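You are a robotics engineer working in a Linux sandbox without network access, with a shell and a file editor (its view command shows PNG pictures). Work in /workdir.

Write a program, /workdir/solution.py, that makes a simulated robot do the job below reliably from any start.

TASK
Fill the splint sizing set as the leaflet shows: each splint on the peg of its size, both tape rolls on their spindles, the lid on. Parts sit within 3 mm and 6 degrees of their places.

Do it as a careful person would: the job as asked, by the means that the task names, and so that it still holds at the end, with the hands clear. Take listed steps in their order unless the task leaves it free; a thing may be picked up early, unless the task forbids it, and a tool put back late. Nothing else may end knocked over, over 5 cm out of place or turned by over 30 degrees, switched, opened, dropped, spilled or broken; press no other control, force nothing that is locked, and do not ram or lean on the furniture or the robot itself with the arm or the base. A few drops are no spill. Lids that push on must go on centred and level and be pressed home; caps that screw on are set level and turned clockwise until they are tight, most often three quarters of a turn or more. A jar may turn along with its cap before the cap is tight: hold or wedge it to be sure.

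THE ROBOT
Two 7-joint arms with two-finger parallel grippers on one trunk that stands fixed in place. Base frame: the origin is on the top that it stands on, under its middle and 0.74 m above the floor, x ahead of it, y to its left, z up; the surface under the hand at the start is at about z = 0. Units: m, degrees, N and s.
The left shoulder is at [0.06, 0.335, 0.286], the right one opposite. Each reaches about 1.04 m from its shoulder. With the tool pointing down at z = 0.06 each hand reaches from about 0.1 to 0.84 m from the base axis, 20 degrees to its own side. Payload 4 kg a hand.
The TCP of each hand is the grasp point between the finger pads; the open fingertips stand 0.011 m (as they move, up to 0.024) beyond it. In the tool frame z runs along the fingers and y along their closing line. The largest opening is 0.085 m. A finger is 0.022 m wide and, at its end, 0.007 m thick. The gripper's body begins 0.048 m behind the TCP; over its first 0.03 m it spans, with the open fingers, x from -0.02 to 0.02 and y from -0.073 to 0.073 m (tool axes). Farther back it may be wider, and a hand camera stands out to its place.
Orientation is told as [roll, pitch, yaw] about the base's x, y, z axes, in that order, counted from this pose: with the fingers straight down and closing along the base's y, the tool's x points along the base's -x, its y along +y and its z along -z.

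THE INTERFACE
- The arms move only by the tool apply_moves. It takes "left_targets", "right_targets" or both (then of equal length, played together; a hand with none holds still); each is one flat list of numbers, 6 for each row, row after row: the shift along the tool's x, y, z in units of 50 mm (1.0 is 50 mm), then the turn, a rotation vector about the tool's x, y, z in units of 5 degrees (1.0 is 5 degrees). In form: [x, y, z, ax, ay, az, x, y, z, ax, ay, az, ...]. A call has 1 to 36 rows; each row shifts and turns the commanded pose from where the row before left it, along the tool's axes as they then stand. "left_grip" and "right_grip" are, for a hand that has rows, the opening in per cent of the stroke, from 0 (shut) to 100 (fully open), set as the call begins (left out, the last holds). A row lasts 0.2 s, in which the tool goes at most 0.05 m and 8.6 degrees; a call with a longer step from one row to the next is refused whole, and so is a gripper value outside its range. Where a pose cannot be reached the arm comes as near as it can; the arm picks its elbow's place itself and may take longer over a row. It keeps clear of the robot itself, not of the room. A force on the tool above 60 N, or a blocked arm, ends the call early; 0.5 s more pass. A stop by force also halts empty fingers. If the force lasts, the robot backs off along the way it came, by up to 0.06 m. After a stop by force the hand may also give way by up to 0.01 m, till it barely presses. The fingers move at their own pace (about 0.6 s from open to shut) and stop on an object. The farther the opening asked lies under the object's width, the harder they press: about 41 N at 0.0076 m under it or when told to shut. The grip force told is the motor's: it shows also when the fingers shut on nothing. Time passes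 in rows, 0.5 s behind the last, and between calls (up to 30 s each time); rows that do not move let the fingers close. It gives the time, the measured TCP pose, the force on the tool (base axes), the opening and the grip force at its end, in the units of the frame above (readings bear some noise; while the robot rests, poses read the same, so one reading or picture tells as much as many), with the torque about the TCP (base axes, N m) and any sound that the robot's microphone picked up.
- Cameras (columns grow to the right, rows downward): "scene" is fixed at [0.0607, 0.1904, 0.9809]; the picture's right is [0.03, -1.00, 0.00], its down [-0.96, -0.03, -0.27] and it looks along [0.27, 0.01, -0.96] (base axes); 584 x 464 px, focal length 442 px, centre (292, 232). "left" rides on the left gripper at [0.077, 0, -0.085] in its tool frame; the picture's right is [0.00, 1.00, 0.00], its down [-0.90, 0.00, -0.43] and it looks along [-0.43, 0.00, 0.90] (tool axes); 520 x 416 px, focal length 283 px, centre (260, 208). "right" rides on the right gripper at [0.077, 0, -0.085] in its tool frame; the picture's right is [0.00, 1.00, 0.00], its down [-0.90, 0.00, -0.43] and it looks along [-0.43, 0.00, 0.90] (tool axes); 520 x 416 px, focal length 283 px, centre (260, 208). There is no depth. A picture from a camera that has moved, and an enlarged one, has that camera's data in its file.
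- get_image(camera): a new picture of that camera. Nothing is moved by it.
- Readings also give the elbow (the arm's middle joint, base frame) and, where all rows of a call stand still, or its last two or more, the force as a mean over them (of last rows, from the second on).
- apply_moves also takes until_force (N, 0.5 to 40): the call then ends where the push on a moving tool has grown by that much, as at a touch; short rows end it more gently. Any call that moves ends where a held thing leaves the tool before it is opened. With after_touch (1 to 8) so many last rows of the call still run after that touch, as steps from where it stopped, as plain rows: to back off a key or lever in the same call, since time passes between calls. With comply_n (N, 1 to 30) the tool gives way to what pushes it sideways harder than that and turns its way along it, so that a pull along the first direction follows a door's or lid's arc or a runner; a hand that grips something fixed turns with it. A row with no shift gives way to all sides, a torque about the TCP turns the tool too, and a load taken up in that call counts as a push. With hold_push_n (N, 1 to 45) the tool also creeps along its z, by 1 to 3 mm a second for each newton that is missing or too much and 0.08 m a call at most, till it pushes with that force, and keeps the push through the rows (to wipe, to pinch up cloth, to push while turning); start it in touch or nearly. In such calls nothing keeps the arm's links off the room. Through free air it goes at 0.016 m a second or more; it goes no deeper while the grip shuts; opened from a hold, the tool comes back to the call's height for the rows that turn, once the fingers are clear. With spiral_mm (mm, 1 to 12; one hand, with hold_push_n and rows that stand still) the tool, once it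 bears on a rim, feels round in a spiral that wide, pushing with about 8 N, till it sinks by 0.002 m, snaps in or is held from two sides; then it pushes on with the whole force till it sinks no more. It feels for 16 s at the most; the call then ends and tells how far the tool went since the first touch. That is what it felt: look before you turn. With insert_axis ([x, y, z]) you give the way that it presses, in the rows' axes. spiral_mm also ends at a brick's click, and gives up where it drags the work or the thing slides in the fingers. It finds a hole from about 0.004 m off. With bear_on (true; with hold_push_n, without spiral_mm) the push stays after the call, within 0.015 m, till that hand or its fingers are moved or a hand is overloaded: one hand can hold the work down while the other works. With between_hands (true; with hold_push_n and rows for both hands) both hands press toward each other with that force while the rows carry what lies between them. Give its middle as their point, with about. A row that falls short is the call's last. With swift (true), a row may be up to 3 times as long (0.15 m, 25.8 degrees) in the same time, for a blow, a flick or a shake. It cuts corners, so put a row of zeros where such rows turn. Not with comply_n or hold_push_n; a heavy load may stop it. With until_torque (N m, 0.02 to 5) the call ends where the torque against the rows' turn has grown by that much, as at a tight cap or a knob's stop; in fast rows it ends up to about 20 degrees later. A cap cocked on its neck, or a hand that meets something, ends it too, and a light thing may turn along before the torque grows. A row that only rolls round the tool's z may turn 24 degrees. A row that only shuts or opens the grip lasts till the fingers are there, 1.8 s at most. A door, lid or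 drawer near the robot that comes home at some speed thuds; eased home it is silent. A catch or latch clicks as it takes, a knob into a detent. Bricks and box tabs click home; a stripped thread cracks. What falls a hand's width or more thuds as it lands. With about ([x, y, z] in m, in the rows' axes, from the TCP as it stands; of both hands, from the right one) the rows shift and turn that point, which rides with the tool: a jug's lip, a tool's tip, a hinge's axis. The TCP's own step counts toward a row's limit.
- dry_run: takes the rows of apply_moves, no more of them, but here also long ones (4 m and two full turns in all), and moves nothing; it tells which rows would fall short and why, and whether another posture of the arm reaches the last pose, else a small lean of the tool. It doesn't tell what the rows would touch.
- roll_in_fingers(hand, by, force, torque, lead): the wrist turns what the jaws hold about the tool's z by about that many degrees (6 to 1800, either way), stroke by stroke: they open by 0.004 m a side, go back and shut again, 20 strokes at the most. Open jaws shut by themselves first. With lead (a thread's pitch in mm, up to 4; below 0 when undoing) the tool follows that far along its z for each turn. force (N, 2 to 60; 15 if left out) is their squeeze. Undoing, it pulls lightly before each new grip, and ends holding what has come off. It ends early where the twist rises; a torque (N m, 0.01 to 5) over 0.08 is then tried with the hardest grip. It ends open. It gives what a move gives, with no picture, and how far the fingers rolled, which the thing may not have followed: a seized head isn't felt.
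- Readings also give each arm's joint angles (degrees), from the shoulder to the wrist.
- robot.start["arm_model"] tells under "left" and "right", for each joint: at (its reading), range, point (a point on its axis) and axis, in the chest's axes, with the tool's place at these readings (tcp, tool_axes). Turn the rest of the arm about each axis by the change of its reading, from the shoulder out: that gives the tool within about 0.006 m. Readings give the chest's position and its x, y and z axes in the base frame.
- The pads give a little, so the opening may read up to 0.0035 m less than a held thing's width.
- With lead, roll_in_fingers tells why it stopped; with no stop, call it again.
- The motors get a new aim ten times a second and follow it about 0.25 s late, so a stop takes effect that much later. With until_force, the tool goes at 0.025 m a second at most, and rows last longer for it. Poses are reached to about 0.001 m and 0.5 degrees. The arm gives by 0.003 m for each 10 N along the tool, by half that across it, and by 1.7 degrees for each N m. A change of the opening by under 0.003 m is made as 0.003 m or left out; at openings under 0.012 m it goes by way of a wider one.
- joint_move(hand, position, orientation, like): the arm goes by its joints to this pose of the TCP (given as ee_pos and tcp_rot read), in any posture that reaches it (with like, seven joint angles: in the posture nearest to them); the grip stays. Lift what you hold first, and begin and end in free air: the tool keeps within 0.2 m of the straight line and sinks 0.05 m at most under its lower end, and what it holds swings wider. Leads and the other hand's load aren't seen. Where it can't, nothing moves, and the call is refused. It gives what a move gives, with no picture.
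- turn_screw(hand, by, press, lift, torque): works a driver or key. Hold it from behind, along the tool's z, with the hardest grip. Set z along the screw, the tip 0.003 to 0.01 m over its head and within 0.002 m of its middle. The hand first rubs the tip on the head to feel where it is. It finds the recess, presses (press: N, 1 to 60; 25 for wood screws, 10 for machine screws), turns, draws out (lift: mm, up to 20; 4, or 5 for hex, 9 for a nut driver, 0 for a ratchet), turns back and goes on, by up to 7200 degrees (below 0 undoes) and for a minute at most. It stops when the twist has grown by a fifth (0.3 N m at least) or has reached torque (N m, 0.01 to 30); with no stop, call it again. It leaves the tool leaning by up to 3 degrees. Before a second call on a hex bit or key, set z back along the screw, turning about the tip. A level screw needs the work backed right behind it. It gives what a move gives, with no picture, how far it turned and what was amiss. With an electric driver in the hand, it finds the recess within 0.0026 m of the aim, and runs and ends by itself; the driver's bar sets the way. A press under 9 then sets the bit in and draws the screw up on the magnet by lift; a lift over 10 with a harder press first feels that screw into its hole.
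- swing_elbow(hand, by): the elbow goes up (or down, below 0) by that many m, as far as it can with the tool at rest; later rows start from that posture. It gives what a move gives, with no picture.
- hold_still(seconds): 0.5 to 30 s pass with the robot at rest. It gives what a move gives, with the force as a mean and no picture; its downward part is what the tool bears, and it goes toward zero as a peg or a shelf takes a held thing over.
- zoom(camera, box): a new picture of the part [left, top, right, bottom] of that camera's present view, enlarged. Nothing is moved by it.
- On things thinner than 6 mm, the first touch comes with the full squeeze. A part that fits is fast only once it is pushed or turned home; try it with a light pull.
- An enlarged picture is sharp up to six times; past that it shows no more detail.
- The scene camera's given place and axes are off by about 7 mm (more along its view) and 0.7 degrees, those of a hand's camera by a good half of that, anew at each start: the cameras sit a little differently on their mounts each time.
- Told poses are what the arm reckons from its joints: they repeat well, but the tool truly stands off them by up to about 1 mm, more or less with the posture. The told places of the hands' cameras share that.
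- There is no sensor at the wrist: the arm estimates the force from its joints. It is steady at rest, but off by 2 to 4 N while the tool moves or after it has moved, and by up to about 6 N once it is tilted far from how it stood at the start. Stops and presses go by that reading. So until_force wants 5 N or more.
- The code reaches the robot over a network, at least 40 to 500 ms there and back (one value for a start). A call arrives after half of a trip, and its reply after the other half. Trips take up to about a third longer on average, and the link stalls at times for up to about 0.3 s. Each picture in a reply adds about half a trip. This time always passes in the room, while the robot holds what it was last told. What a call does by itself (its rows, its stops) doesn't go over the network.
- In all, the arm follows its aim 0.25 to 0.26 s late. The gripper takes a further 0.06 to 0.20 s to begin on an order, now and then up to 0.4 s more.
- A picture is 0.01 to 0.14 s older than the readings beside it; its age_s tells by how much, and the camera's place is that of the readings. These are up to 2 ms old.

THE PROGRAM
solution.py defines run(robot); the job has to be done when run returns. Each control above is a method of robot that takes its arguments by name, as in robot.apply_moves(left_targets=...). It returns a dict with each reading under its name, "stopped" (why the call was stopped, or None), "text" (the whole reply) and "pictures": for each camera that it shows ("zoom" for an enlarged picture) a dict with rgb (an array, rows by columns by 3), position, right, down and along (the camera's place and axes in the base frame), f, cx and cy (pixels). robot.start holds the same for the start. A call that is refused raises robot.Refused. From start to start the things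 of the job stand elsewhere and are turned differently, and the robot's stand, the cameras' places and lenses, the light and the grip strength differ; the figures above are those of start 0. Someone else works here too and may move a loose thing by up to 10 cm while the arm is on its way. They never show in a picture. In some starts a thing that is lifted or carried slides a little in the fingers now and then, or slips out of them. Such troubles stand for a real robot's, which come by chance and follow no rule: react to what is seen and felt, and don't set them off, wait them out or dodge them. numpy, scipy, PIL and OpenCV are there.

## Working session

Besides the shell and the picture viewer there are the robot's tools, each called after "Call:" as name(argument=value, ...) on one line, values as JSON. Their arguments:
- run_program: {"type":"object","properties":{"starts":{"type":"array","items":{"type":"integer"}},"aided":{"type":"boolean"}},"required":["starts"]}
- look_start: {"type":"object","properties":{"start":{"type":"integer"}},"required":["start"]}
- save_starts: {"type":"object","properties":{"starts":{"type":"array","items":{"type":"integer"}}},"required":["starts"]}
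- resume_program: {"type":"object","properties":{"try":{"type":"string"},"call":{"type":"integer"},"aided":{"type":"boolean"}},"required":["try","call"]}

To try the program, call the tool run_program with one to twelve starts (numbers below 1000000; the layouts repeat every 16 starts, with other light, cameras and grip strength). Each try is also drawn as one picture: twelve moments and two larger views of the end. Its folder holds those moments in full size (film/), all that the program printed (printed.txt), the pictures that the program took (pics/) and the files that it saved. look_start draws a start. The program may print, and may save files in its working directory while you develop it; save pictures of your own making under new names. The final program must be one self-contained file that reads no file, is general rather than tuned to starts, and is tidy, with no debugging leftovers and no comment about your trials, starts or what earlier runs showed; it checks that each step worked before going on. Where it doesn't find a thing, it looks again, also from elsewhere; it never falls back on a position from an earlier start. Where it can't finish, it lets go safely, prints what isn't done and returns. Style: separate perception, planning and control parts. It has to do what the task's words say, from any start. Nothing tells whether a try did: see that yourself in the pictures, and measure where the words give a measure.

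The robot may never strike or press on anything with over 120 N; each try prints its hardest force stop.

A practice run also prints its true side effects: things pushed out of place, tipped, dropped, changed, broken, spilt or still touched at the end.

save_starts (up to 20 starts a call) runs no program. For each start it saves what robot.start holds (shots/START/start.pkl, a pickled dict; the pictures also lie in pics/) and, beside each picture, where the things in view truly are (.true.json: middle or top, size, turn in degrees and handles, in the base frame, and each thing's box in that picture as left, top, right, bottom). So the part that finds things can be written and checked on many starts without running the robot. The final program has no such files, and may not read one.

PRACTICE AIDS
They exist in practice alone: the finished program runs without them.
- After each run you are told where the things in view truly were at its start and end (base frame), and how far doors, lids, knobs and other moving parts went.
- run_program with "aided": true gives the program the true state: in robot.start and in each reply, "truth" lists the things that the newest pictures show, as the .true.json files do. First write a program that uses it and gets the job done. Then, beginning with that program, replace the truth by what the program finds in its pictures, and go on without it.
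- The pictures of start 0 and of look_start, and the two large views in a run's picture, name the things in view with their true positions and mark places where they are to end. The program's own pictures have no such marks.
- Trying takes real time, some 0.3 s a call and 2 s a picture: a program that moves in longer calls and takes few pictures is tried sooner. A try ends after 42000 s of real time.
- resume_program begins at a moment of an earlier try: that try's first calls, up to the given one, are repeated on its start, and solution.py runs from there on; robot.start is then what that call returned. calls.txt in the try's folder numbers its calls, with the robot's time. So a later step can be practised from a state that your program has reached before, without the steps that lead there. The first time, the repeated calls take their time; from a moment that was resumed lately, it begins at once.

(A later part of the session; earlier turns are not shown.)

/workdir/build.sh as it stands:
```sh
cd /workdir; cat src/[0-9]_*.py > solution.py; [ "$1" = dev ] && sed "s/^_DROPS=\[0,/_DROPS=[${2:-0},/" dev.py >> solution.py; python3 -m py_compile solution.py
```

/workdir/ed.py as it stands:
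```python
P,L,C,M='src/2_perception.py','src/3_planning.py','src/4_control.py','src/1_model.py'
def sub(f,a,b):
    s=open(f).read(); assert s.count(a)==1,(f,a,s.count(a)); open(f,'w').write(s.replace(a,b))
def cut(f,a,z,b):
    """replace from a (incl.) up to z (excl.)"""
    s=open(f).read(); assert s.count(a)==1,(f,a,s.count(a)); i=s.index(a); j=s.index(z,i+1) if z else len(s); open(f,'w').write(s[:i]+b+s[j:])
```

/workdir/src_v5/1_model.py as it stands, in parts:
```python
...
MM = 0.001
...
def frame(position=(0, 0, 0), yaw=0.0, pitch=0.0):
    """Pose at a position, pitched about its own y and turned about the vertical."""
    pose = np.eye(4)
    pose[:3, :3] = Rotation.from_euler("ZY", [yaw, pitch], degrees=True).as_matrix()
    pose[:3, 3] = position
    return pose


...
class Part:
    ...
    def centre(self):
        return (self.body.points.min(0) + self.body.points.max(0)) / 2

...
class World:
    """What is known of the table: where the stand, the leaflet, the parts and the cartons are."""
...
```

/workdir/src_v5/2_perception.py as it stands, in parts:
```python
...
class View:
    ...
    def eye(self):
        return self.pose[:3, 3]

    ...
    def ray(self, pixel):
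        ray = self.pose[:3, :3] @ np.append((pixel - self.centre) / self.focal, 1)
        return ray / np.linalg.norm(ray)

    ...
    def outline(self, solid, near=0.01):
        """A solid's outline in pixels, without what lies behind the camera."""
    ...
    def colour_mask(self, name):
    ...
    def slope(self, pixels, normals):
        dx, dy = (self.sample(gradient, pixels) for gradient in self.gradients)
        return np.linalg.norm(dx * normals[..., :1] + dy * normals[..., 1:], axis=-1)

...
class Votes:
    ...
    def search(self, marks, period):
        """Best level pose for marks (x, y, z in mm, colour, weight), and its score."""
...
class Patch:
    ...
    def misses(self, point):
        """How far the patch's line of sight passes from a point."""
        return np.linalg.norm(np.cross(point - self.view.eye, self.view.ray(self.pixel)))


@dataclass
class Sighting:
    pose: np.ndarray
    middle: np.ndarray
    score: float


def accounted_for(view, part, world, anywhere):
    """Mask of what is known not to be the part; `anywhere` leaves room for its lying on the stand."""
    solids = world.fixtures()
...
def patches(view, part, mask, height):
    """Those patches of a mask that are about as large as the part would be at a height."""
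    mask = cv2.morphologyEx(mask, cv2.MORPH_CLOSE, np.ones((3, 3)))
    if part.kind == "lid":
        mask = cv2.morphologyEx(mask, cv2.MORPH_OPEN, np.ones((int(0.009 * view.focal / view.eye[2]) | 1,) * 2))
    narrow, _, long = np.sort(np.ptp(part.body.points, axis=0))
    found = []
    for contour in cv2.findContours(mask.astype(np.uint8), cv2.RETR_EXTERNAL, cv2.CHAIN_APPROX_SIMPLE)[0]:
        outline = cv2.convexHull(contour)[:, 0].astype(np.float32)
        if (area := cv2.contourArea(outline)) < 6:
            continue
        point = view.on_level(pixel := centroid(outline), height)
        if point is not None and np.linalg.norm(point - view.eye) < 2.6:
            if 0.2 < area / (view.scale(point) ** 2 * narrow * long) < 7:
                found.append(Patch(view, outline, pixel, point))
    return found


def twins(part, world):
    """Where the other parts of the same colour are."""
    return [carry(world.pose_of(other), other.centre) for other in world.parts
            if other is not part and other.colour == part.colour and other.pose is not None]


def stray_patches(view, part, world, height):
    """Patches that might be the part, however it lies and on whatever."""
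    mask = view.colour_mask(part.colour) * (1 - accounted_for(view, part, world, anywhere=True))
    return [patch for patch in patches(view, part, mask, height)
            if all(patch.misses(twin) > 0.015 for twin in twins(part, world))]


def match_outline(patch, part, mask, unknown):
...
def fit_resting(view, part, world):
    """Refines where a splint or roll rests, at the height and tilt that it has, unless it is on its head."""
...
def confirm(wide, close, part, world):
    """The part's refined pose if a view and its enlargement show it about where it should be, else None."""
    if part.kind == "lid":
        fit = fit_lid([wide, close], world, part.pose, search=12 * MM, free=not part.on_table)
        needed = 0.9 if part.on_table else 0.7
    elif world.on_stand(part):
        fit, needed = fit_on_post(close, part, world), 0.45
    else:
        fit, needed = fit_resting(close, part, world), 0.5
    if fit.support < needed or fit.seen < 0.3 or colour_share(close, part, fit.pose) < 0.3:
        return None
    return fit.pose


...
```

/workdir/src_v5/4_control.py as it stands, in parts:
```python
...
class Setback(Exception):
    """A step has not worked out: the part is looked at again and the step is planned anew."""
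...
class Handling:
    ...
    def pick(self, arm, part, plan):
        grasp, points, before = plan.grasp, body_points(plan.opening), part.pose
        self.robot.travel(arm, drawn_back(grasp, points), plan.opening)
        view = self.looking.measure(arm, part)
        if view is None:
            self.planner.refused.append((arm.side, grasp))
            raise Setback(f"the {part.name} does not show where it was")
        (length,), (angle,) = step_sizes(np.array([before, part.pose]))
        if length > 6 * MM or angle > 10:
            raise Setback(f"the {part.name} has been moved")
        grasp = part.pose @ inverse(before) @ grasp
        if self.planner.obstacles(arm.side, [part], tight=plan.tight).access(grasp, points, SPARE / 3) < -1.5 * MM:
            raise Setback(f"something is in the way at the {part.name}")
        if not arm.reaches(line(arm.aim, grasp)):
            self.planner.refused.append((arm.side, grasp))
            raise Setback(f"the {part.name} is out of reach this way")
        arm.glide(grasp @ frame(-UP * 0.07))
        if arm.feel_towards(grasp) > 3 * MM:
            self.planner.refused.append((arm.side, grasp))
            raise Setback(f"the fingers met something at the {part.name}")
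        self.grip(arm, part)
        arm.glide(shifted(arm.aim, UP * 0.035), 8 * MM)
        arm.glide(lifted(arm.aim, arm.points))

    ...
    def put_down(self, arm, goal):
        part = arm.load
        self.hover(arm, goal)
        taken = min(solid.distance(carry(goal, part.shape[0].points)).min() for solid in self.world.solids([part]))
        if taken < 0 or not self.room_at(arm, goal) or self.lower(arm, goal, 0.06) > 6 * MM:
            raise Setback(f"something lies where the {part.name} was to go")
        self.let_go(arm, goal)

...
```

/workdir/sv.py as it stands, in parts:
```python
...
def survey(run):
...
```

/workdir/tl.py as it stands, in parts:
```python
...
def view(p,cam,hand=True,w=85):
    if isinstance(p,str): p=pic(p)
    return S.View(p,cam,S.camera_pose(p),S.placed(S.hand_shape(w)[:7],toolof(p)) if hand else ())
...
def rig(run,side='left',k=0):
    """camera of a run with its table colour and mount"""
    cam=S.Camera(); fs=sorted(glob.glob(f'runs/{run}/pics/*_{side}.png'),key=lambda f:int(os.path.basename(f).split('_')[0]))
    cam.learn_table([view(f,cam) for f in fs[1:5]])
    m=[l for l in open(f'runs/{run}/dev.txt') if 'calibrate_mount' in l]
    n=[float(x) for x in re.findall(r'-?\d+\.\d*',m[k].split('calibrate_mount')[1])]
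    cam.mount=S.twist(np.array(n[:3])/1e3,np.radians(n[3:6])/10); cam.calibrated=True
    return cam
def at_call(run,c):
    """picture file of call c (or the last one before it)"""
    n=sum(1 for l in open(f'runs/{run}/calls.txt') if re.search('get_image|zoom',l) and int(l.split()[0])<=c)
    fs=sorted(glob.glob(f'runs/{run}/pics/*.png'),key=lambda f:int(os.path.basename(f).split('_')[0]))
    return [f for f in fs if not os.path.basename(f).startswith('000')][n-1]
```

```bash
cd /workdir; sed -n '420,427p;482,491p' runs/023_start84/dev.txt | cut -c1-160; cat > t25.py <<'E'
from tl import *
import cv2
run='023_start84'; cam=rig(run)
w=S.World(); w.stand=S.frame((.3546,.2105,0),-135)
p=w.parts[7]
ims=[]
for c in (616,621,681,686):
    f=at_call(run,c); v=view(f,cam,w=60); print(f)
    im=v.smooth.clip(0,255).astype(np.uint8).copy()
    m=v.colour_mask('white')*(1-S.accounted_for(v,p,w,True))
    im2=im.copy(); im2[m>0]=(255,0,0)
    for q in S.stray_patches(v,p,w,.02): cv2.polylines(im2,[q.outline.astype(np.int32)],True,(255,255,0),1)
    ims.append(np.vstack([im,im2]))
Image.fromarray(np.hstack(ims)).save('m.png')
E
python3 t25.py
python3 - <<'E'
import glob,re,numpy as np
# support stats of fit_resting for truly standing, correct fits vs wrong
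good=[];bad=[]
for f in glob.glob('/workdir/runs/02[0-3]_*/dev.txt'):
    for l in open(f):
        m=re.search(r'fit_resting (\w+) .* t(\S+) sup (\S+) seen (\S+) \| true-est \[(.*)\] y\S+ tilt (\d+)/(\d+)',l)
        if not m: continue
        e=np.linalg.norm([float(x) for x in m[5].split()]); s=float(m[3])
        (good if e<3 and abs(int(m[6])-int(m[7]))<10 else bad).append((s,m[1],int(m[7])))
for name,a in (('good',good),('bad',bad)):
    s=np.array([x[0] for x in a if x[2]==0]); print(name,len(s),np.histogram(s,[0,.4,.5,.55,.6,.65,.7,.75,.8,.9,1.01])[0])
print(sorted([x for x in good if x[0]<.72]))
E
```

```text
[728s c608] untwist from [ 36.2  38.7 -28.9  85.3  14.9  57.4  50.6] rise 0.00
[730s c609] turn_joints left -> [19.9 35.1 -1.  86.2 -5.9 56.2 67.1] want [19.1 35.2  0.  86.2 -6.5 56.2 67.6] err[ 0.1 -0.1  0.4]
[730s c609] drive left [565. 475. 159.] y135 l6 roll 67 elb 8
[736s c614] untwist from [ -3.9  40.6  35.4  82.5 -20.2  60.5 -41.5] rise 0.00
[739s c615] turn_joints left -> [ 15.6  37.5   1.2  81.6   5.2  58.1 -61.2] want [ 16.1  37.4   0.   81.8   6.1  57.9 -62. ] err[-0.1 -0.2 -0. ]
[739s c615] drive left [577. 508. 159.] y-105 l6 roll -61 elb 3
[742s c619] drive left [508. 472. 273.] y-150 l30 roll -32 elb 10
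[744s c621] examine white False
[810s c678] drive left [701. 514. 159.] y-120 l6 roll -50 elb 24
[816s c683] untwist from [ 30.9  59.6 -35.6  44.2  24.6  80.5  67.7] rise 0.00
[818s c684] turn_joints left -> [20.  55.6 -0.8 44.9 -5.2 78.6 80.7] want [19.7 55.4  0.  45.3 -6.1 78.3 80.9] err[ 0.3 -0.3  0.1]
[818s c684] drive left [693. 522. 159.] y120 l6 roll 81 elb 9
[819s c687] fit_fallen white [710.1 533.9  66. ] y-149.5 t118.7 sup 0.56 seen 1.00 | true-est [ -2.1 -10.6 -47.6] y-97 tilt 90/119
[823s c689] drive left [637. 527. 188.] y180 l30 roll 48 elb 4
[824s c692] fit_fallen white [682.3 512.2  63. ] y32.7 t108.4 sup 0.46 seen 1.00 | true-est [ -4.9  -7.3 -47.8] y81 tilt 90/108
[829s c694] drive left [694. 530. 196.] y105 l6 roll 94 elb 16
[830s c697] fit_fallen white [684.1 521.6  90.3] y20.9 t135.8 sup 0.46 seen 1.00 | true-est [ -4.2 -10.3 -67.2] y93 tilt 90/136
[830s c697] examine white False
runs/023_start84/pics/663_zoom.png
runs/023_start84/pics/673_left.png
runs/023_start84/pics/734_zoom.png
runs/023_start84/pics/739_left.png
good 887 [  0   0   0   0   0   6  11  32 101 737]
bad 46 [17  8  5  8  4  3  1  0  0  0]
[(0.65, 'orange', 0), (0.66, 'black', 0), (0.66, 'black', 96), (0.66, 'black', 96), (0.68, 'black', 0), (0.69, 'black', 0), (0.69, 'black', 0), (0.69, 'black', 0), (0.7, 'green', 0), (0.71, 'black', 0), (0.71, 'black', 0), (0.71, 'green', 0), (0.71, 'green', 0), (0.71, 'green', 0)]
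```

View /workdir/m.png

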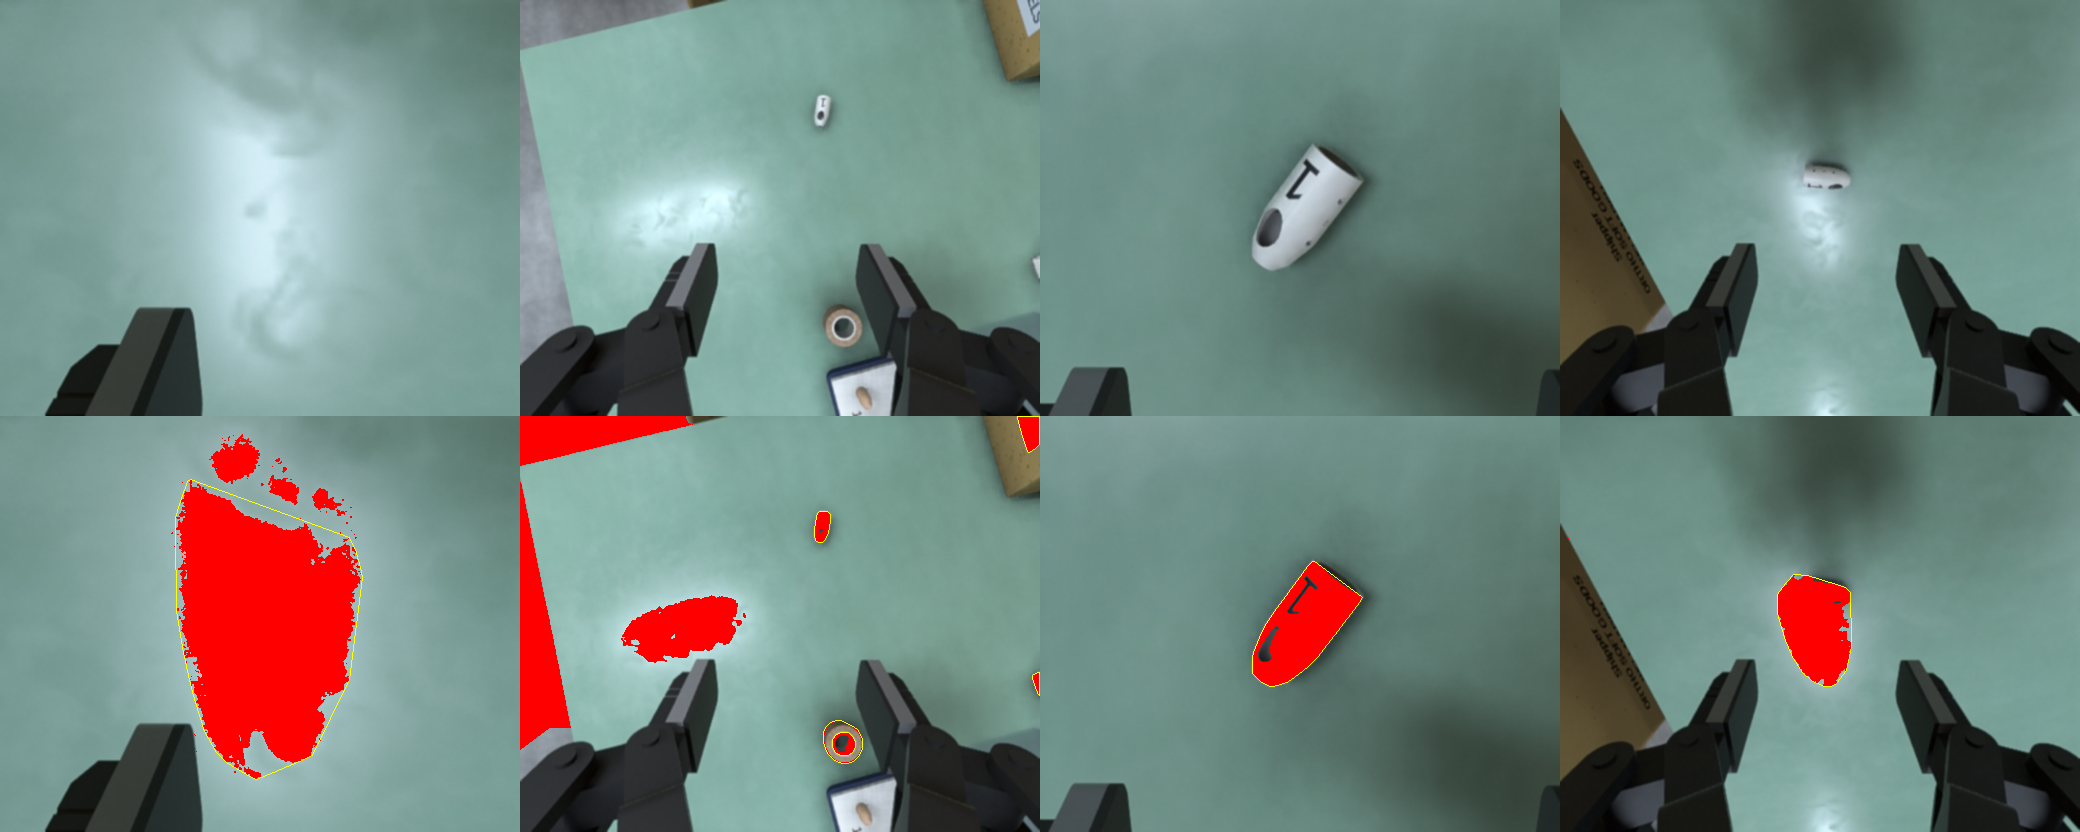

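```bash
cd /workdir; cat > e8.py <<'E'
from ed import *
sub(P,'''    if part.kind == "lid":
        mask = cv2.morphologyEx(mask, cv2.MORPH_OPEN, np.ones((int(0.009 * view.focal / view.eye[2]) | 1,) * 2))
''','''    if thinnest := {"navy": 9 * MM, "black": 6 * MM}.get(part.colour):     # leaves out the stand's dark rim
        mask = cv2.morphologyEx(mask, cv2.MORPH_OPEN, np.ones((int(thinnest * view.focal / view.eye[2]) | 1,) * 2))
''')
sub(P,'''        return np.linalg.norm(np.cross(point - self.view.eye, self.view.ray(self.pixel)))
''','''        return np.linalg.norm(np.cross(point - self.view.eye, self.view.ray(self.pixel)))

    @property
    def sharpness(self):
        """How clear an edge runs round most of it; glare and shadows have none."""
        sides = np.roll(self.outline, -1, 0) - self.outline
        lengths = np.linalg.norm(sides, axis=1, keepdims=True)
        normals = sides[:, ::-1] * (1, -1) / lengths
        pixels = (self.outline + sides / 2)[:, None] + np.arange(-3, 4)[:, None] * normals[:, None]
        slopes = self.view.slope(pixels, normals[:, None]).max(1)
        return np.median(np.repeat(slopes, np.ceil(lengths[:, 0]).astype(int))) / self.view.edge_floor
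''')
E
python3 e8.py; sh build.sh; cat > t26.py <<'E'
from tl import *
import cv2,ast
# sharpness of true and false patches
def test(run,calls,k,where,stand,lid=None):
    cam=rig(run); w=S.World(); w.stand=stand; w.lid.pose=lid; p=w.parts[k]
    for c in calls:
        f=at_call(run,c)
        if 'zoom' in f: f=at_call(run,c-1)
        v=view(f,cam,w=60)
        print(run,c,os.path.basename(f),round(v.edge_floor,1),[(round(q.misses(np.array(where))*1e3),round(float(q.sharpness),1)) for q in S.stray_patches(v,p,w,.02)])
test('023_start84',(611,616,621,681,686,691,696),7,(.692,.516,.009),S.frame((.3546,.2105,0),-135))
test('023_start94',(77,82,88,93,150,155,160,171),0,(.46,.232,.036),S.frame((.3662,.222,0),-132.5),S.frame((.4815,.115,0),46))
E
python3 t26.py; cat sv.py
```

```text
023_start84 611 662_left.png 1.5 [(234, 57.7), (116, 2.8), (233, 17.4), (1, 29.7)]
023_start84 616 663_zoom.png 1.5 [(116, 1.0)]
023_start84 621 673_left.png 1.6 [(269, 52.0), (267, 18.8), (278, 24.0), (1, 32.2), (212, 28.8)]
023_start84 681 733_left.png 1.5 [(3, 30.4), (122, 1.9)]
023_start84 686 739_left.png 1.5 [(29, 2.2)]
023_start84 691 745_left.png 1.5 [(91, 2.6), (2, 27.8), (194, 11.6)]
023_start84 696 750_left.png 1.5 [(179, 14.1)]
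023_start94 77 094_left.png 2.6 [(2, 17.2)]
023_start94 82 100_left.png 2.3 [(4, 27.5)]
023_start94 88 107_left.png 2.8 [(2, 15.0)]
023_start94 93 113_left.png 2.7 [(2, 18.1)]
023_start94 150 176_left.png 2.4 [(2, 18.2)]
023_start94 155 182_left.png 2.4 [(2, 16.5)]
023_start94 160 187_left.png 2.2 [(3, 27.3)]
023_start94 171 200_left.png 2.8 [(1, 17.5)]
from tl import *
def survey(run):
    fs=sorted(glob.glob(f'runs/{run}/pics/*.png'),key=lambda f:int(os.path.basename(f).split('_')[0]))
    fs=[f for f in fs if not os.path.basename(f).startswith('000')][:9]
    cams={k:S.Camera() for k in ('left','right','scene')}
    start={k:toolof(pic(f'runs/{run}/pics/000_{k}.png')) for k in S.SIDES}; tools=dict(start)
    views=[]
    arm=lambda s:S.arm_solids(s,tools[s],S.Posture(s,tools[s]).elbow[0],.085)
    for f in fs:
        k=f.split('_')[-1][:-4]; p=pic(f)
        if k=='scene': sol=arm('left')+arm('right')
        else: tools[k]=toolof(p); a=arm(k); sol=arm(S.other_side(k))+a[:7]+a[-1:]
        views.append(S.View(p,cams[k],S.camera_pose(p),sol))
    for c in cams.values(): c.learn_table([v for v in views if v.camera is c])
    w=S.World(); votes=S.Votes(views)
    w.stand,w.lid.pose=S.find_stand(votes,w),S.find_lid(votes); w.leaflet=S.find_leaflet(votes,w)
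    w.cartons,w.bare=votes.cartons(),votes.bare_table()
    for part in w.parts[:-1]: part.pose=next((m.pose for m in S.standing(views,part,w)),None)
    return w,views,votes
if __name__=='__main__':
  for run in sys.argv[1:]:
    w,views,votes=survey(run)
    print(run,'leaf',w.leaflet[:2,3],S.yaw_of(w.leaflet)); 
    for c in w.cartons: print('carton',c.points.min(0),c.points.max(0))
    for side in S.SIDES:
        sw=np.arange(-100,101,10); tools=[S.folded(side,s) for s in sw]
        print(side,(S.Obstacles(w,side,[]).gaps(tools,S.body_points(S.STROKE))*1e3).round().astype(int))
    P=S.Planner(w);P.choose_parking();print({k:v[:2,3] for k,v in P.parking.items()})
    import cv2
    ims=[overlay(v,[S.LEAFLET_FACE.at(w.leaflet)]+w.cartons,1) for v in views[:8]]
    Image.fromarray(np.vstack([np.hstack(ims[:4]),np.hstack(ims[4:])])).resize((1560,624)).save('m.png')
```

```bash
cd /workdir; cat > t27.py <<'E'
from tl import *
from sv import survey
from multiprocessing import Pool
def job(run):
    w,views,votes=survey(run); out=[]
    for p in w.parts:
        if p.pose is None: out.append((p.colour,None,None,run)); continue
        for v in views:
            for q in S.stray_patches(v,p,w,p.centre[2]):
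                out.append((p.colour,q.misses(p.middle)<.012,float(q.sharpness),run))
    return out
runs=[os.path.basename(r) for r in sorted(glob.glob('runs/02[0-3]_*'))]
with Pool(8) as P: res=sum(P.map(job,runs),[])
print([r for r in res if r[1] is None])
for c in dict.fromkeys(r[0] for r in res):
    t=np.array([r[2] for r in res if r[0]==c and r[1]==True]); f=np.array([r[2] for r in res if r[0]==c and r[1]==False])
    print(c,len(t),np.percentile(t,[0,1,5,50]).round(1),'false',len(f),(f<4).sum())
E
nproc; time python3 t27.py
```

```text
2
[]
black 161 [ 5.1  8.1  8.8 16.3] false 304 124
green 142 [ 2.6  4.1  5.9 10.2] false 29 2
blue 141 [ 3.8  4.3  5.2 10. ] false 36 1
purple 132 [4.2 4.6 5.3 8.9] false 24 0
red 164 [ 6.2  7.4  7.9 12.3] false 23 0
orange 143 [5.5 5.7 6.5 8.8] false 119 85
yellow 141 [4.5 4.5 5.  8.5] false 85 51
white 143 [1.1 1.7 3.8 8.3] false 1405 636
tape 307 [3.6 4.2 5.3 8.5] false 4951 180
navy 156 [ 7.   7.9  8.8 12.4] false 29 3
real	1m0.399s
user	1m55.488s
sys	0m3.532s
```

```bash
cd /workdir; cat > e9.py <<'E'
from ed import *
sub(P,'''    return [patch for patch in patches(view, part, mask, height)
            if all(patch.misses(twin) > 0.015 for twin in twins(part, world))]
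''','''    return [patch for patch in patches(view, part, mask, height)
            if all(patch.misses(twin) > 0.015 for twin in twins(part, world))
            and (part.colour not in ("white", "black") or patch.sharpness > 3.5)]
''')
sub(P,'''        fit, needed = fit_resting(close, part, world), 0.5
''','''        fit, needed = fit_resting(close, part, world), 0.62 if part.on_table else 0.5
''')
sub(C,'''            self.planner.refused.append((arm.side, grasp))
            raise Setback(f"the fingers met something at the {part.name}")
''','''            self.planner.refused.append((arm.side, grasp))
            part.doubtful = True
            raise Setback(f"the fingers met something at the {part.name}")
''')
sub(C,'''raise Setback(f"something lies where the {part.name} was to go")''','''raise Setback(f"the {part.name} cannot be put down there")''')
E
python3 e9.py; sh build.sh dev 2; cat src/3_planning.py
```

```text
# ======================================================================================
# PLANNING
# ======================================================================================

CRUISE = 0.1                # the hand and its load travel above everything that lies loose
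PLAY = 11 * MM              # how much wider than a part the fingers open
TIP_HEIGHT = {"splint": 8 * MM, "roll": 4 * MM, "lid": 74 * MM}
BEHIND_TIP = 12 * MM        # the part of the pads that bears on a part
SPARE = 12                  # degrees that the joints keep from their limits where the hand works
LEANS = (0, 8, -8, 16, -16, 24, -24, 32, -32, 40, -40, 46, -46, 53, -53)
CHANGE_OF_HANDS = 8         # costs are roughly seconds
SIDES = tuple(SHOULDERS)


def other_side(side):
    return SIDES[1 - SIDES.index(side)]


class Posture:
    """The elbow-up postures for some tool poses: seven angles, and how far they are from their limits."""

    def __init__(self, side, tools):
        tools = np.reshape(tools, (-1, 4, 4))
        self.shoulder = SHOULDERS[side]
        self.wrist = tools[:, :3, 3] - WRIST_TO_TCP * tools[:, :3, 2]
        x, y, z = (self.wrist - self.shoulder).T
        cosine = (x * x + y * y + z * z - UPPER_ARM ** 2 - FOREARM ** 2) / (2 * UPPER_ARM * FOREARM)
        bend, swing = np.arccos(cosine.clip(-1, 1)), np.arctan2(y, x)
        stoop = np.arctan2(np.hypot(x, y), z) - np.arctan2(FOREARM * np.sin(bend), UPPER_ARM + FOREARM * np.cos(bend))
        self.elbow = self.shoulder + UPPER_ARM * Rotation.from_euler("ZY", np.c_[swing, stoop]).apply(UP)
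        forearm = Rotation.from_euler("ZY", np.c_[swing, stoop + bend])
        hand = (forearm.inv() * Rotation.from_matrix(tools[:, :3, :3] * (-1, -1, 1))).as_euler("ZYZ")
        self.angles = np.degrees(np.c_[swing, stoop, np.zeros_like(bend), bend, hand])
        swing, stoop, _, bend, twirl, nod, roll = self.angles.T
        self.reach = np.min([175 - np.abs(swing), 120 - np.abs(stoop), 3 * (145 - bend), bend - 15,
                             130 - np.abs(twirl), 2 * (117 - nod), nod - 8], axis=0)
        self.spare = np.minimum(self.reach, 168 - np.abs(roll))

    def link_points(self):
        shares = np.linspace(0, 1, 8)[:, None, None]
        upper = self.shoulder + (0.3 + 0.7 * shares) * (self.elbow - self.shoulder)
        return np.concatenate([upper, self.elbow + shares * (self.wrist - self.elbow)]).swapaxes(0, 1)


def tools_at(side, angles):
    """The tool poses that rows of posture angles give."""
    upper = Rotation.from_euler("ZYZ", angles[:, :3], degrees=True)
    forearm = upper * Rotation.from_rotvec(np.outer(angles[:, 3], (0, 1, 0)), degrees=True)
    tools = np.tile(np.eye(4), (len(angles), 1, 1))
    tools[:, :3, :3] = (forearm * Rotation.from_euler("ZYZ", angles[:, 4:], degrees=True)).as_matrix() * (-1, -1, 1)
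    tools[:, :3, 3] = (SHOULDERS[side] + UPPER_ARM * upper.apply(UP) + FOREARM * forearm.apply(UP)
                       + WRIST_TO_TCP * tools[:, :3, 2])
    return tools


def effort(side, start, goals):
    """Rough seconds from a pose to each of some others."""
    return np.abs(Posture(side, goals).angles - Posture(side, start).angles).max(1) / 40


def arm_solids(side, tool, elbow, opening):
    wrist = carry(tool, -WRIST_TO_TCP * UP)
    return placed(hand_shape(round(opening / MM)), tool) + [
        rod(elbow, wrist, LINK_RADIUS), rod(SHOULDERS[side], elbow, LINK_RADIUS)]


def surface_points(solids, spacing):
    """Points spread over the surfaces of solids."""
    points = []
    for solid in (solid for solid in solids if not solid.flat):
        for corners in solid.points[ConvexHull(solid.points).simplices]:
            n = int(np.linalg.norm(corners - np.roll(corners, 1, 0), axis=1).max() / spacing) + 1
            points.append(np.array([(i, j, n - i - j) for i in range(n + 1) for j in range(n + 1 - i)]) @ corners / n)
    points = np.concatenate(points)
    thinned = points[np.unique(np.round(points / spacing), axis=0, return_index=True)[1]]
    return np.concatenate([thinned] + [solid.points for solid in solids if len(solid.points) < 20])


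@lru_cache(maxsize=None)
def hand_points(opening_mm):
    shape = hand_shape(opening_mm)
    return np.concatenate([surface_points(shape[0:2] + shape[3:5], 5 * MM),
                           surface_points(shape[2:3] + shape[5:], 16 * MM)])


def body_points(opening, part=None, hold=None):
    """Points of the hand, and of what it holds, in the tool frame."""
    points = hand_points(round(opening / MM))
    if part is None:
        return points
    return np.concatenate([points, carry(hold, surface_points(part.shape[:1], 12 * MM))])


def lowest(tools, points):
    tools = np.asarray(tools)
    return (tools[..., 2, :3] @ points.T).min(-1) + tools[..., 2, 3]


def lifted(tool, points, height=CRUISE):
    """The tool raised straight up until its lowest point is at a height."""
    return shifted(tool, UP * max(0.0, height - lowest(tool, points)))


def drawn_back(tool, points):
    """The tool drawn back along its own axis to where it travels and its camera has a good view."""
    return tool @ frame(-UP * max(0.085, (CRUISE - lowest(tool, points)) / -tool[2, 2]))


def step_sizes(tools):
    """Shift and turn from each pose to the next."""
    turns = Rotation.from_matrix(tools[:-1, :3, :3].swapaxes(1, 2) @ tools[1:, :3, :3]).magnitude()
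    return np.linalg.norm(np.diff(tools[:, :3, 3], axis=0), axis=1), np.degrees(turns)


def between(start, goal, share):
    step = inverse(start) @ goal
    return start @ twist(share * step[:3, 3], share * Rotation.from_matrix(step[:3, :3]).as_rotvec())


def line(start, goal, step=0.035):
    """Poses after `start` on a straight line to `goal`."""
    (length,), (angle,) = step_sizes(np.array([start, goal]))
    count = int(max(length / step, angle / 7)) + 1
    return [between(start, goal, share) for share in np.arange(1, count + 1) / count]


def arc(side, start, goal, roll, points, height, bulge=0.0):
    """Poses from one to another by evenly turning joints, kept above a height and bowed outwards."""
    ends = Posture(side, [start, goal]).angles
    if roll is not None:
        ends[0, 6] = roll + wrap(ends[0, 6] - roll)
    lows = lowest([start, goal], points)

    def sample(count):
        shares = np.linspace(0, 1, count + 1)
        angles = ends[0] + shares[:, None] * (ends[1] - ends[0])
        tools = tools_at(side, angles)
        outward = np.c_[np.cos(np.radians(angles[:, 0])), np.sin(np.radians(angles[:, 0]))]
        tools[:, :2, 3] += bulge * np.sin(np.pi * shares)[:, None] * outward
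        tools[:, 2, 3] += np.maximum(lows[0] + shares * (lows[1] - lows[0]), height) - lowest(tools, points)
        return tools

    lengths, angles = step_sizes(sample(40))
    middle = sample(int(40 * max(lengths.max() / 0.04, angles.max() / 8)) + 1)
    rise = line(start, middle[0]) if height > lows[0] + MM else []
    sink = line(middle[-1], goal) if height > lows[1] + MM else [goal]
    return rise + list(middle[1:]) + sink


def rests(part, spot, lying, yaws=range(0, 360, 20)):
    """Poses of a part over a spot: standing, or on its side with its top towards a heading and rolled any way."""
    if not lying:
        return [frame(spot, yaw) for yaw in yaws]
    tilt = tilt_of(part.pose)
    return [part.on_its_side(spot, yaw, tilt if tilt < 110 else 90) @ frame(yaw=spin)
            for yaw in yaws for spin in range(0, 360, 20)]


def slant(tools):
    """How far tools are from pointing straight down."""
    return np.degrees(np.arccos(-tools[..., 2, 2].clip(-1, 1)))


def sets_down_well(tools):
    """Whether tools point far enough down, with their two fingers at one height."""
    return (slant(tools) < 60) & (np.abs(tools[..., 2, 1]) < 0.18)


def pad_corner(lean):
    """How far the lowest corner of a leaning finger lies under the middle of its pad."""
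    return BEHIND_TIP * np.cos(np.radians(lean)) + 11 * MM * abs(np.sin(np.radians(lean)))


def standing_grasp(part, yaw, lean):
    """Tool pose with the pads low on an upright part's wall; the angles are counted from the part's axes."""
    point = UP * (TIP_HEIGHT[part.kind] + pad_corner(lean))
    return part.pose @ tool_pose(point, yaw, lean) @ frame(UP * (BEHIND_TIP - fingertip(part.width)))


def pad_rise(part, lean):
    """How far above a lying part's axis the pads have to be for the fingers to clear the table."""
    return max(0.0, 2.5 * MM + pad_corner(lean) - part.width / 2)


def lying_grasp(part, pose, flipped, lean, spin=0):
    """Tool pose across a part that is not upright; a positive lean is towards the part's top."""
    point = (max(4 * MM + pad_corner(lean), 0.4 * part.height), 0, pad_rise(part, lean))
    tool = tool_pose(point, 180, -lean) if flipped else tool_pose(point, 0, lean)
    axis = frame(pose[:3, 3], heading_of(pose), tilt_of(pose))
    return axis @ frame(yaw=spin, pitch=-90) @ tool @ frame(UP * (BEHIND_TIP - fingertip(part.width)))


def endwise_grasp(part, flipped, lean):
    """Tool pose whose fingers close on the two ends of a part that lies on its side."""
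    slope = tilt_of(part.pose) - 90
    axis = frame(part.middle, heading_of(part.pose), slope if abs(slope) > 12 else 0)
    tool = tool_pose(UP * pad_rise(part, lean), 90 if flipped else -90, lean)
    return axis @ tool @ frame(UP * (BEHIND_TIP - fingertip(part.height)))


def grasps_across(part, leans):
    if part.kind == "lid":
        return [standing_grasp(part, yaw, lean) for lean in leans[:7] for yaw in (0, 180)]
    if part.upright:
        return [standing_grasp(part, yaw, lean) for lean in leans[:11] for yaw in range(0, 360, 6)]
    spins = range(0, 360, 20) if tilt_of(part.pose) > 150 else [0]
    return [lying_grasp(part, part.pose, flipped, lean, spin)
            for lean in leans for flipped in (False, True) for spin in spins]


def grasps_endwise(part, leans):
    if part.kind == "lid" or abs(tilt_of(part.pose) - 90) > 40:
        return []
    return [endwise_grasp(part, flipped, lean) for lean in leans[:9] for flipped in (False, True)]


def off_centre(part, tools):
    """The grasps, and the same with the part nearer to an edge of the pads or a little askew between them."""
    middle = frame(part.middle)
    turns = [middle @ frame(yaw=yaw) @ inverse(middle) for yaw in ([0] if part.upright else [0, 10, -10])]
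    return [turn @ shifted(tool, aside * MM * heading(yaw_of(tool)) + higher * MM * UP)
            for tool in tools for turn in turns for aside in (0, 7, -7) for higher in (0, 4)]


def folded(side, swing):
    """The tool high up by its own shoulder, its camera turned outwards."""
    return tool_pose(SHOULDERS[side] + 0.3 * heading(swing) + 0.11 * UP, swing + 180)


def aimed(target, distance, yaw, lean):
    """Tool pose whose camera has a target a little above the middle of its picture."""
    sight = np.array([-np.sin(np.radians(21)), 0, np.cos(np.radians(21))])
    return tool_pose(target, yaw, lean) @ frame(-CAMERA_IN_TOOL - distance * sight)


def behind(pose, spread=70):
    """Two bearings at the back of a splint or of the stand: the view farthest from both is of its front."""
    return yaw_of(pose) + 90 + np.array([-spread, spread])


class Obstacles:
    """What one arm has to keep clear of, each thing with a margin for how well its place is known."""

    def __init__(self, world, side, other_arm, without=(), tight=False):
        self.side = side
        fixtures = world.fixtures() + [BEHIND_LEAFLET.at(world.leaflet)]
        seated = [part for part in world.parts if part.seated]
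        loose = [part for part in world.parts if not part.seated]
        groups = (fixtures, other_arm, world.part_solids(seated + list(without)),
                  world.stand_solids() + world.part_solids(loose + list(without)))
        margins = (3, 25, 1.5, -0.5) if tight else (10, 25, 3, 0.5)
        self.solids = [(solid, margin * MM) for solids, margin in zip(groups, margins) for solid in solids]
        # The links keep their distance from tall things, but never more than their own shoulder does.
        self.tall = [(solid, min(LINK_RADIUS + 15 * MM, solid.distance(SHOULDERS[side][None], 0.2)[0] - 25 * MM))
                     for solid in fixtures + other_arm if solid is not ARM_BASES[side]]

    def gaps(self, tools, points):
        """For each tool pose, how much room the points and the arm's links have beyond the margins."""
        tools = np.reshape(tools, (-1, 4, 4))
        cloud = points @ tools[:, :3, :3].swapaxes(1, 2) + tools[:, None, :3, 3]
        low, high = cloud.min((0, 1)) - 0.05, cloud.max((0, 1)) + 0.05
        gaps = cloud[..., 2].min(1) + 3 * MM
        for solid, margin in self.solids:
            if (solid.points.min(0) < high).all() and (solid.points.max(0) > low).all():
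                gaps = np.minimum(gaps, solid.distance(cloud, margin + 0.02).min(1) - margin)
        links = Posture(self.side, tools).link_points()
        for solid, margin in self.tall:
            gaps = np.minimum(gaps, solid.distance(links, 0.1).min(1) - margin)
        return gaps

    def access(self, tool, points, spare=SPARE):
        """Least room at a pose, straight above it and back along its axis; negative if out of reach."""
        ends = (lifted(tool, points, CRUISE + 0.02), drawn_back(tool, points))
        if Posture(self.side, [tool, *ends]).spare.min() < spare:
            return -1.0
        gap = self.gaps(tool, points)[0]
        if gap < 0:
            return gap
        sweep = [shifted(tool, share * (end - tool)[:3, 3]) for end in ends for share in (0.12, 0.3, 0.6, 1)]
        return min(gap, self.gaps(sweep, points).min())

    def hide(self, eye, target):
        """Whether anything stands in a line of sight, but for what is at the target itself."""
        sight = target + np.linspace(0, 0.9, 50)[:, None] * (eye - target)
        gaps = (solid.distance(sight) for solid, _ in self.solids)
        return any(gap.min() < min(8 * MM, gap[0]) and gap[0] > 0 for gap in gaps)


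@dataclass
class Transfer:
    """Which hand takes a part how, and where to. `spin` turns the part on its seat; None is no seat."""
    side: str
    grasp: np.ndarray
    opening: float
    tight: bool
    goal: np.ndarray
    spin: float = None


class Grasps:
    """Some ways of taking a part, all of one width; tight ones leave less room round the fingers."""

    def __init__(self, planner, part, tools, width, tight=False):
        self.planner, self.part, self.tight = planner, part, tight
        self.picks = np.reshape([tool for tool in tools if slant(tool) < 60], (-1, 4, 4))
        self.opening = width + (PLAY / 2 if tight else PLAY)
        self.obstacles = {side: planner.obstacles(side, [part], tight=tight) for side in SIDES}
        self.known = {}

    def room(self, side, tool):
        key = side, tuple(np.round(tool[:3].ravel(), 3))
            allowed = self.planner.allowed(side, tool)
            self.known[key] = self.obstacles[side].access(tool, body_points(self.opening)) if allowed else -1.0

    @property
    def feasible(self):
        return any(self.room(side, tool) > 0 for tool in self.picks for side in SIDES)

    def best_transfer(self, goals, starts, active):
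        """Of all pairs of grasp and goal, the one with the most room for the least effort."""
        picks = self.picks
        puts = np.reshape([goal for goal, _ in goals], (1, -1, 4, 4)) @ (inverse(self.part.pose) @ picks)[:, None]
        of_grasp, of_goal = np.nonzero(sets_down_well(puts))
        if not len(puts := puts[of_grasp, of_goal]):
            return None
        leaning = sum(0.4 * np.maximum(angle, 2 * angle - 45) for angle in (slant(picks)[of_grasp], slant(puts)))
        options = []
        for side, start in starts.items():
            before, after = Posture(side, picks), Posture(side, puts)
            spare = np.minimum(before.spare[of_grasp], after.spare)
            costs = (effort(side, start, picks)[of_grasp] + CHANGE_OF_HANDS * (side != active) + leaning
                     + np.abs(after.angles - before.angles[of_grasp]).max(1) / 40 + 0.2 * np.maximum(0, 25 - spare))
            options += [(costs[k], side, k) for k in np.flatnonzero(spare >= SPARE)]
        best, least = None, np.inf
        for cost, side, k in sorted(options):
            if cost >= least:
                break
            pick = picks[of_grasp[k]]
            if (first := self.room(side, pick)) > 0 and (second := self.room(side, puts[k])) > 0:
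                cost += sum(14 * max(0, 1 - gap / (5 * MM)) for gap in (first, second))
                if cost < least:
                    best, least = Transfer(side, pick, self.opening, self.tight, *goals[of_goal[k]]), cost
        return best


class Planner:
    """Chooses viewpoints, grasps and paths for one arm at a time, while the other is parked."""

    def __init__(self, world):
        self.world = world
        self.parking = {}
        self.refused = []

    def obstacles(self, side, without=(), other_arm=None, tight=False):
        if other_arm is None:
            other, tool = other_side(side), self.parking[other_side(side)]
            other_arm = arm_solids(other, tool, Posture(other, tool).elbow[0], STROKE)
        return Obstacles(self.world, side, other_arm, without, tight)

    def allowed(self, side, tool):
        """False near a pose that the arm has failed to reach."""
        return not any(refused == side and apart(tool, pose) < 0.06 and step_sizes(np.array([tool, pose]))[1] < 14
                       for refused, pose in self.refused)

    def choose_parking(self):
        """For each arm a folded pose that it can swing to, as far as may be from the work."""
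        work = np.array([pose[:2, 3] for pose in [self.world.stand] + [part.pose for part in self.world.parts]
                         if pose is not None] + [(0, 0)])
        swings = np.arange(-100, 101, 10)
        for side, shoulder in SHOULDERS.items():
            tools = [folded(side, swing) for swing in swings]
            gaps = Obstacles(self.world, side, []).gaps(tools, body_points(STROKE))
            stretches, _ = ndimage.label(gaps > min(15 * MM, gaps.max() - 5 * MM))
            inward = np.argmin(np.abs(swings + 50 * np.sign(shoulder[1])) + 1000 * (stretches == 0))
            distances = np.array([np.linalg.norm(work - tool[:2, 3], axis=1).min() for tool in tools])
            merits = np.minimum(distances, 0.35) - np.abs(swings) / 5000 + (stretches == stretches[inward])
            self.parking[side] = tools[np.argmax(merits)]

    def route(self, obstacles, start, goal, roll, points):
        """The lowest clear path between two poses, if need be with the arm folded on the way; or None."""
        at_start, at_goal = obstacles.gaps([start, goal], points)
        if at_goal < -15 * MM:
            return None
        need = min(8 * MM, at_start - MM, at_goal - MM)
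        first, last = (folded(obstacles.side, swing) for swing in Posture(obstacles.side, [start, goal]).angles[:, 0])
        for stops in ([goal], [last, goal], [first, goal], [first, last, goal]):
            legs = [self.leg(obstacles, a, b, roll if a is start else None, points, need)
                    for a, b in zip([start] + stops, stops)]
            if all(legs):
                return sum(legs, [])
        return None

    @staticmethod
    def leg(obstacles, start, goal, roll, points, need):
        side = obstacles.side
        reach = min(3, Posture(side, [start, goal]).reach.min() - 1)
        for height, bulge in itertools.product((CRUISE, 0.15, 0.22, 0.3, 0.38), (0, 0.08, -0.08)):
            tools = arc(side, start, goal, roll, points, height, bulge)
            if Posture(side, tools).reach.min() >= reach and all(
                    obstacles.gaps(tools[k::4], points).min() >= need for k in range(min(4, len(tools)))):
                return tools
        return None

    @staticmethod
    def untwist(obstacles, tool, angles, points):
        """A pose at or above a tool's, and its elbow-up posture, that the joints can turn to in the clear."""
        need = min(5 * MM, obstacles.gaps(tool, points)[0] - 2 * MM)
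        for rise in (0, 0.05, 0.12):
            goal = shifted(tool, UP * rise)
            posture = Posture(obstacles.side, goal)
            swept = tools_at(obstacles.side, np.linspace(angles, posture.angles[0], 12))
            swept[:, :3, 3] += np.linspace((tool - swept[0])[:3, 3], (goal - swept[-1])[:3, 3], 12)
            if (posture.spare[0] > 0 and abs(posture.angles[0, 6] - angles[6]) < 120
                    and obstacles.gaps(swept, points).min() >= need):
                return goal, posture.angles[0]
        return None

    def viewpoints(self, target, distance, starts, active, seen_from=(), subject=None):
        """Yields (side, tool) that show a target, the handiest first, from other sides than `seen_from`."""
        options = []
        grid = list(itertools.product(range(0, 360, 15), (6, 18, 30, -6, -18, -30), (0, 0.06, 0.13)))
        tools = np.array([aimed(target, distance + farther, yaw, lean) for yaw, lean, farther in grid])
        sights = carry_each(tools, CAMERA_IN_TOOL) - target
        costs = np.array([abs(lean - 8) * (0.15 if lean > 0 else 0.35) + 45 * farther for _, lean, farther in grid])
        for earlier in seen_from:
            angle = np.abs(wrap(np.degrees(np.arctan2(sights[:, 1], sights[:, 0])) - earlier))
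            costs += 0.4 * np.maximum(0, 110 - angle)
        for side, start in starts.items():
            posture = Posture(side, tools)
            total = costs + effort(side, start, tools) + CHANGE_OF_HANDS * (side != active)
            total += 0.5 * np.maximum(0, np.abs(posture.angles[:, 0]) - 85)
            options += [(total[k], side, k) for k in np.flatnonzero(posture.spare >= SPARE)]
        obstacles = {side: self.obstacles(side) for side in starts}
        blockers = self.obstacles(active, [subject])
        points = body_points(STROKE)
        for _, side, k in sorted(options):
            if (lowest(tools[k], points) >= CRUISE and self.allowed(side, tools[k])
                    and obstacles[side].gaps(tools[k], points)[0] > 8 * MM
                    and (subject is None or not blockers.hide(target + sights[k], target))):
                yield side, tools[k]

    def transfer(self, part, starts, active, aside=False):
        """Takes a part to its seat if one grasp will do, else to a free spot from where one may."""
        if part.upright and not aside:
            spins = {"splint": [0], "roll": range(0, 360, 6), "lid": [0, 180]}[part.kind]
            goals = [(self.world.seat_of(part, spin), spin) for spin in spins]
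            grasps = Grasps(self, part, grasps_across(part, LEANS[:7]), part.width)
            if direct := grasps.best_transfer(goals, starts, active):
                return direct
        spots = self.free_spots(part)
        attitudes = [False] if part.upright or part.kind == "lid" else [False, True]
        for grasps in (grasps for grasps in self.ways_to_take(part) if grasps.feasible):
            for lying, spot in itertools.product(attitudes, spots):
                yaws = [yaw for yaw in range(0, 360, 20) if not lying or self.can_stand_up(part, spot, yaw)]
                goals = [(pose, None) for pose in rests(part, spot, lying, yaws)]
                if relay := grasps.best_transfer(goals, starts, active):
                    return relay
        return None

    def ways_to_take(self, part):
        """Yields sets of grasps, the surest first."""
        kinds = (grasps_across, part.width), (grasps_endwise, part.height)
        for grasps, width in kinds:
            yield Grasps(self, part, grasps(part, LEANS), width)
        for grasps, width in kinds:
            yield Grasps(self, part, off_centre(part, grasps(part, LEANS[:9])), width, tight=True)

    def neighbours(self, part):
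        """The parts that are close enough to be in the fingers' way, loose ones and the nearest first."""
        gaps = {other: other.shape[0].at(other.pose).distance(part.middle[None], 0.1)[0]
                for other in self.world.parts if other is not part and other.pose is not None}
        return sorted((other for other in gaps if gaps[other] < 0.06), key=lambda other: (other.seated, gaps[other]))

    def can_stand_up(self, part, spot, yaw):
        """Whether an arm could take a part that lay like this in the way that stands it up."""
        pose, points = rests(part, spot, True, [yaw])[0], body_points(part.width + PLAY)
        return any(self.obstacles(side, [part]).access(lying_grasp(part, pose, flipped, 46), points) > 3 * MM
                   for side in SIDES for flipped in (False, True))

    def set_down(self, side, start, part, hold):
        """A pose on the table where a hand can leave the part that it holds, or None."""
        obstacles, points = self.obstacles(side, [part]), body_points(part.width_in(hold) + PLAY)
        for lying, spot in itertools.product([False] + [True] * (part.kind != "lid"), self.free_spots(part, 20)):
            goals = np.array(rests(part, spot, lying))
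            tools = goals @ inverse(hold)
            for k in np.argsort(effort(side, start, tools)):
                if sets_down_well(tools[k]) and self.allowed(side, tools[k]) and obstacles.access(tools[k], points) > 0:
                    return goals[k]
        return None

    def free_spots(self, part, count=6):
        """Bare places on the table, well within reach of an arm that also reaches the part's seat."""
        world = self.world
        spots, seat = world.bare, world.seat_of(part)[:3, 3]
        solids = world.solids([part]) + [BEHIND_LEAFLET.at(world.leaflet)]
        edges = ConvexHull(spots[:, :2]).equations
        rooms = [solid.distance(spots + 0.012 * UP, 0.3) for solid in solids]
        rooms += [0.06 - (spots[:, :2] @ edges[:, :2].T + edges[:, 2]).max(1), spots[:, 0] - 0.05]
        rooms += [BASE_SHAPE.at(world.stand).distance(spots, 0.3) - 0.11] * world.stand_moved
        room = np.min(rooms, axis=0) - (0.14 if part.kind == "lid" else 0.03)
        awkward = np.min([np.abs(np.linalg.norm(spots[:, :2] - shoulder[:2], axis=1) - 0.45)
                          + 2 * max(0, abs(np.linalg.norm(seat[:2] - shoulder[:2]) - 0.48) - 0.2)
                          for shoulder in SHOULDERS.values()], axis=0)
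        distance = np.linalg.norm(spots - part.middle, axis=1)
        costs = np.maximum(awkward, 0.08) + 3 * np.maximum(0, 0.09 - room) + 0.2 * distance + (distance < 0.05)
        chosen = []
        for k in np.argsort(costs):
            if len(chosen) < count and room[k] > 0.02 and all(np.linalg.norm(spots[k] - c) > 0.1 for c in chosen):
                chosen.append(spots[k])
        return chosen
```

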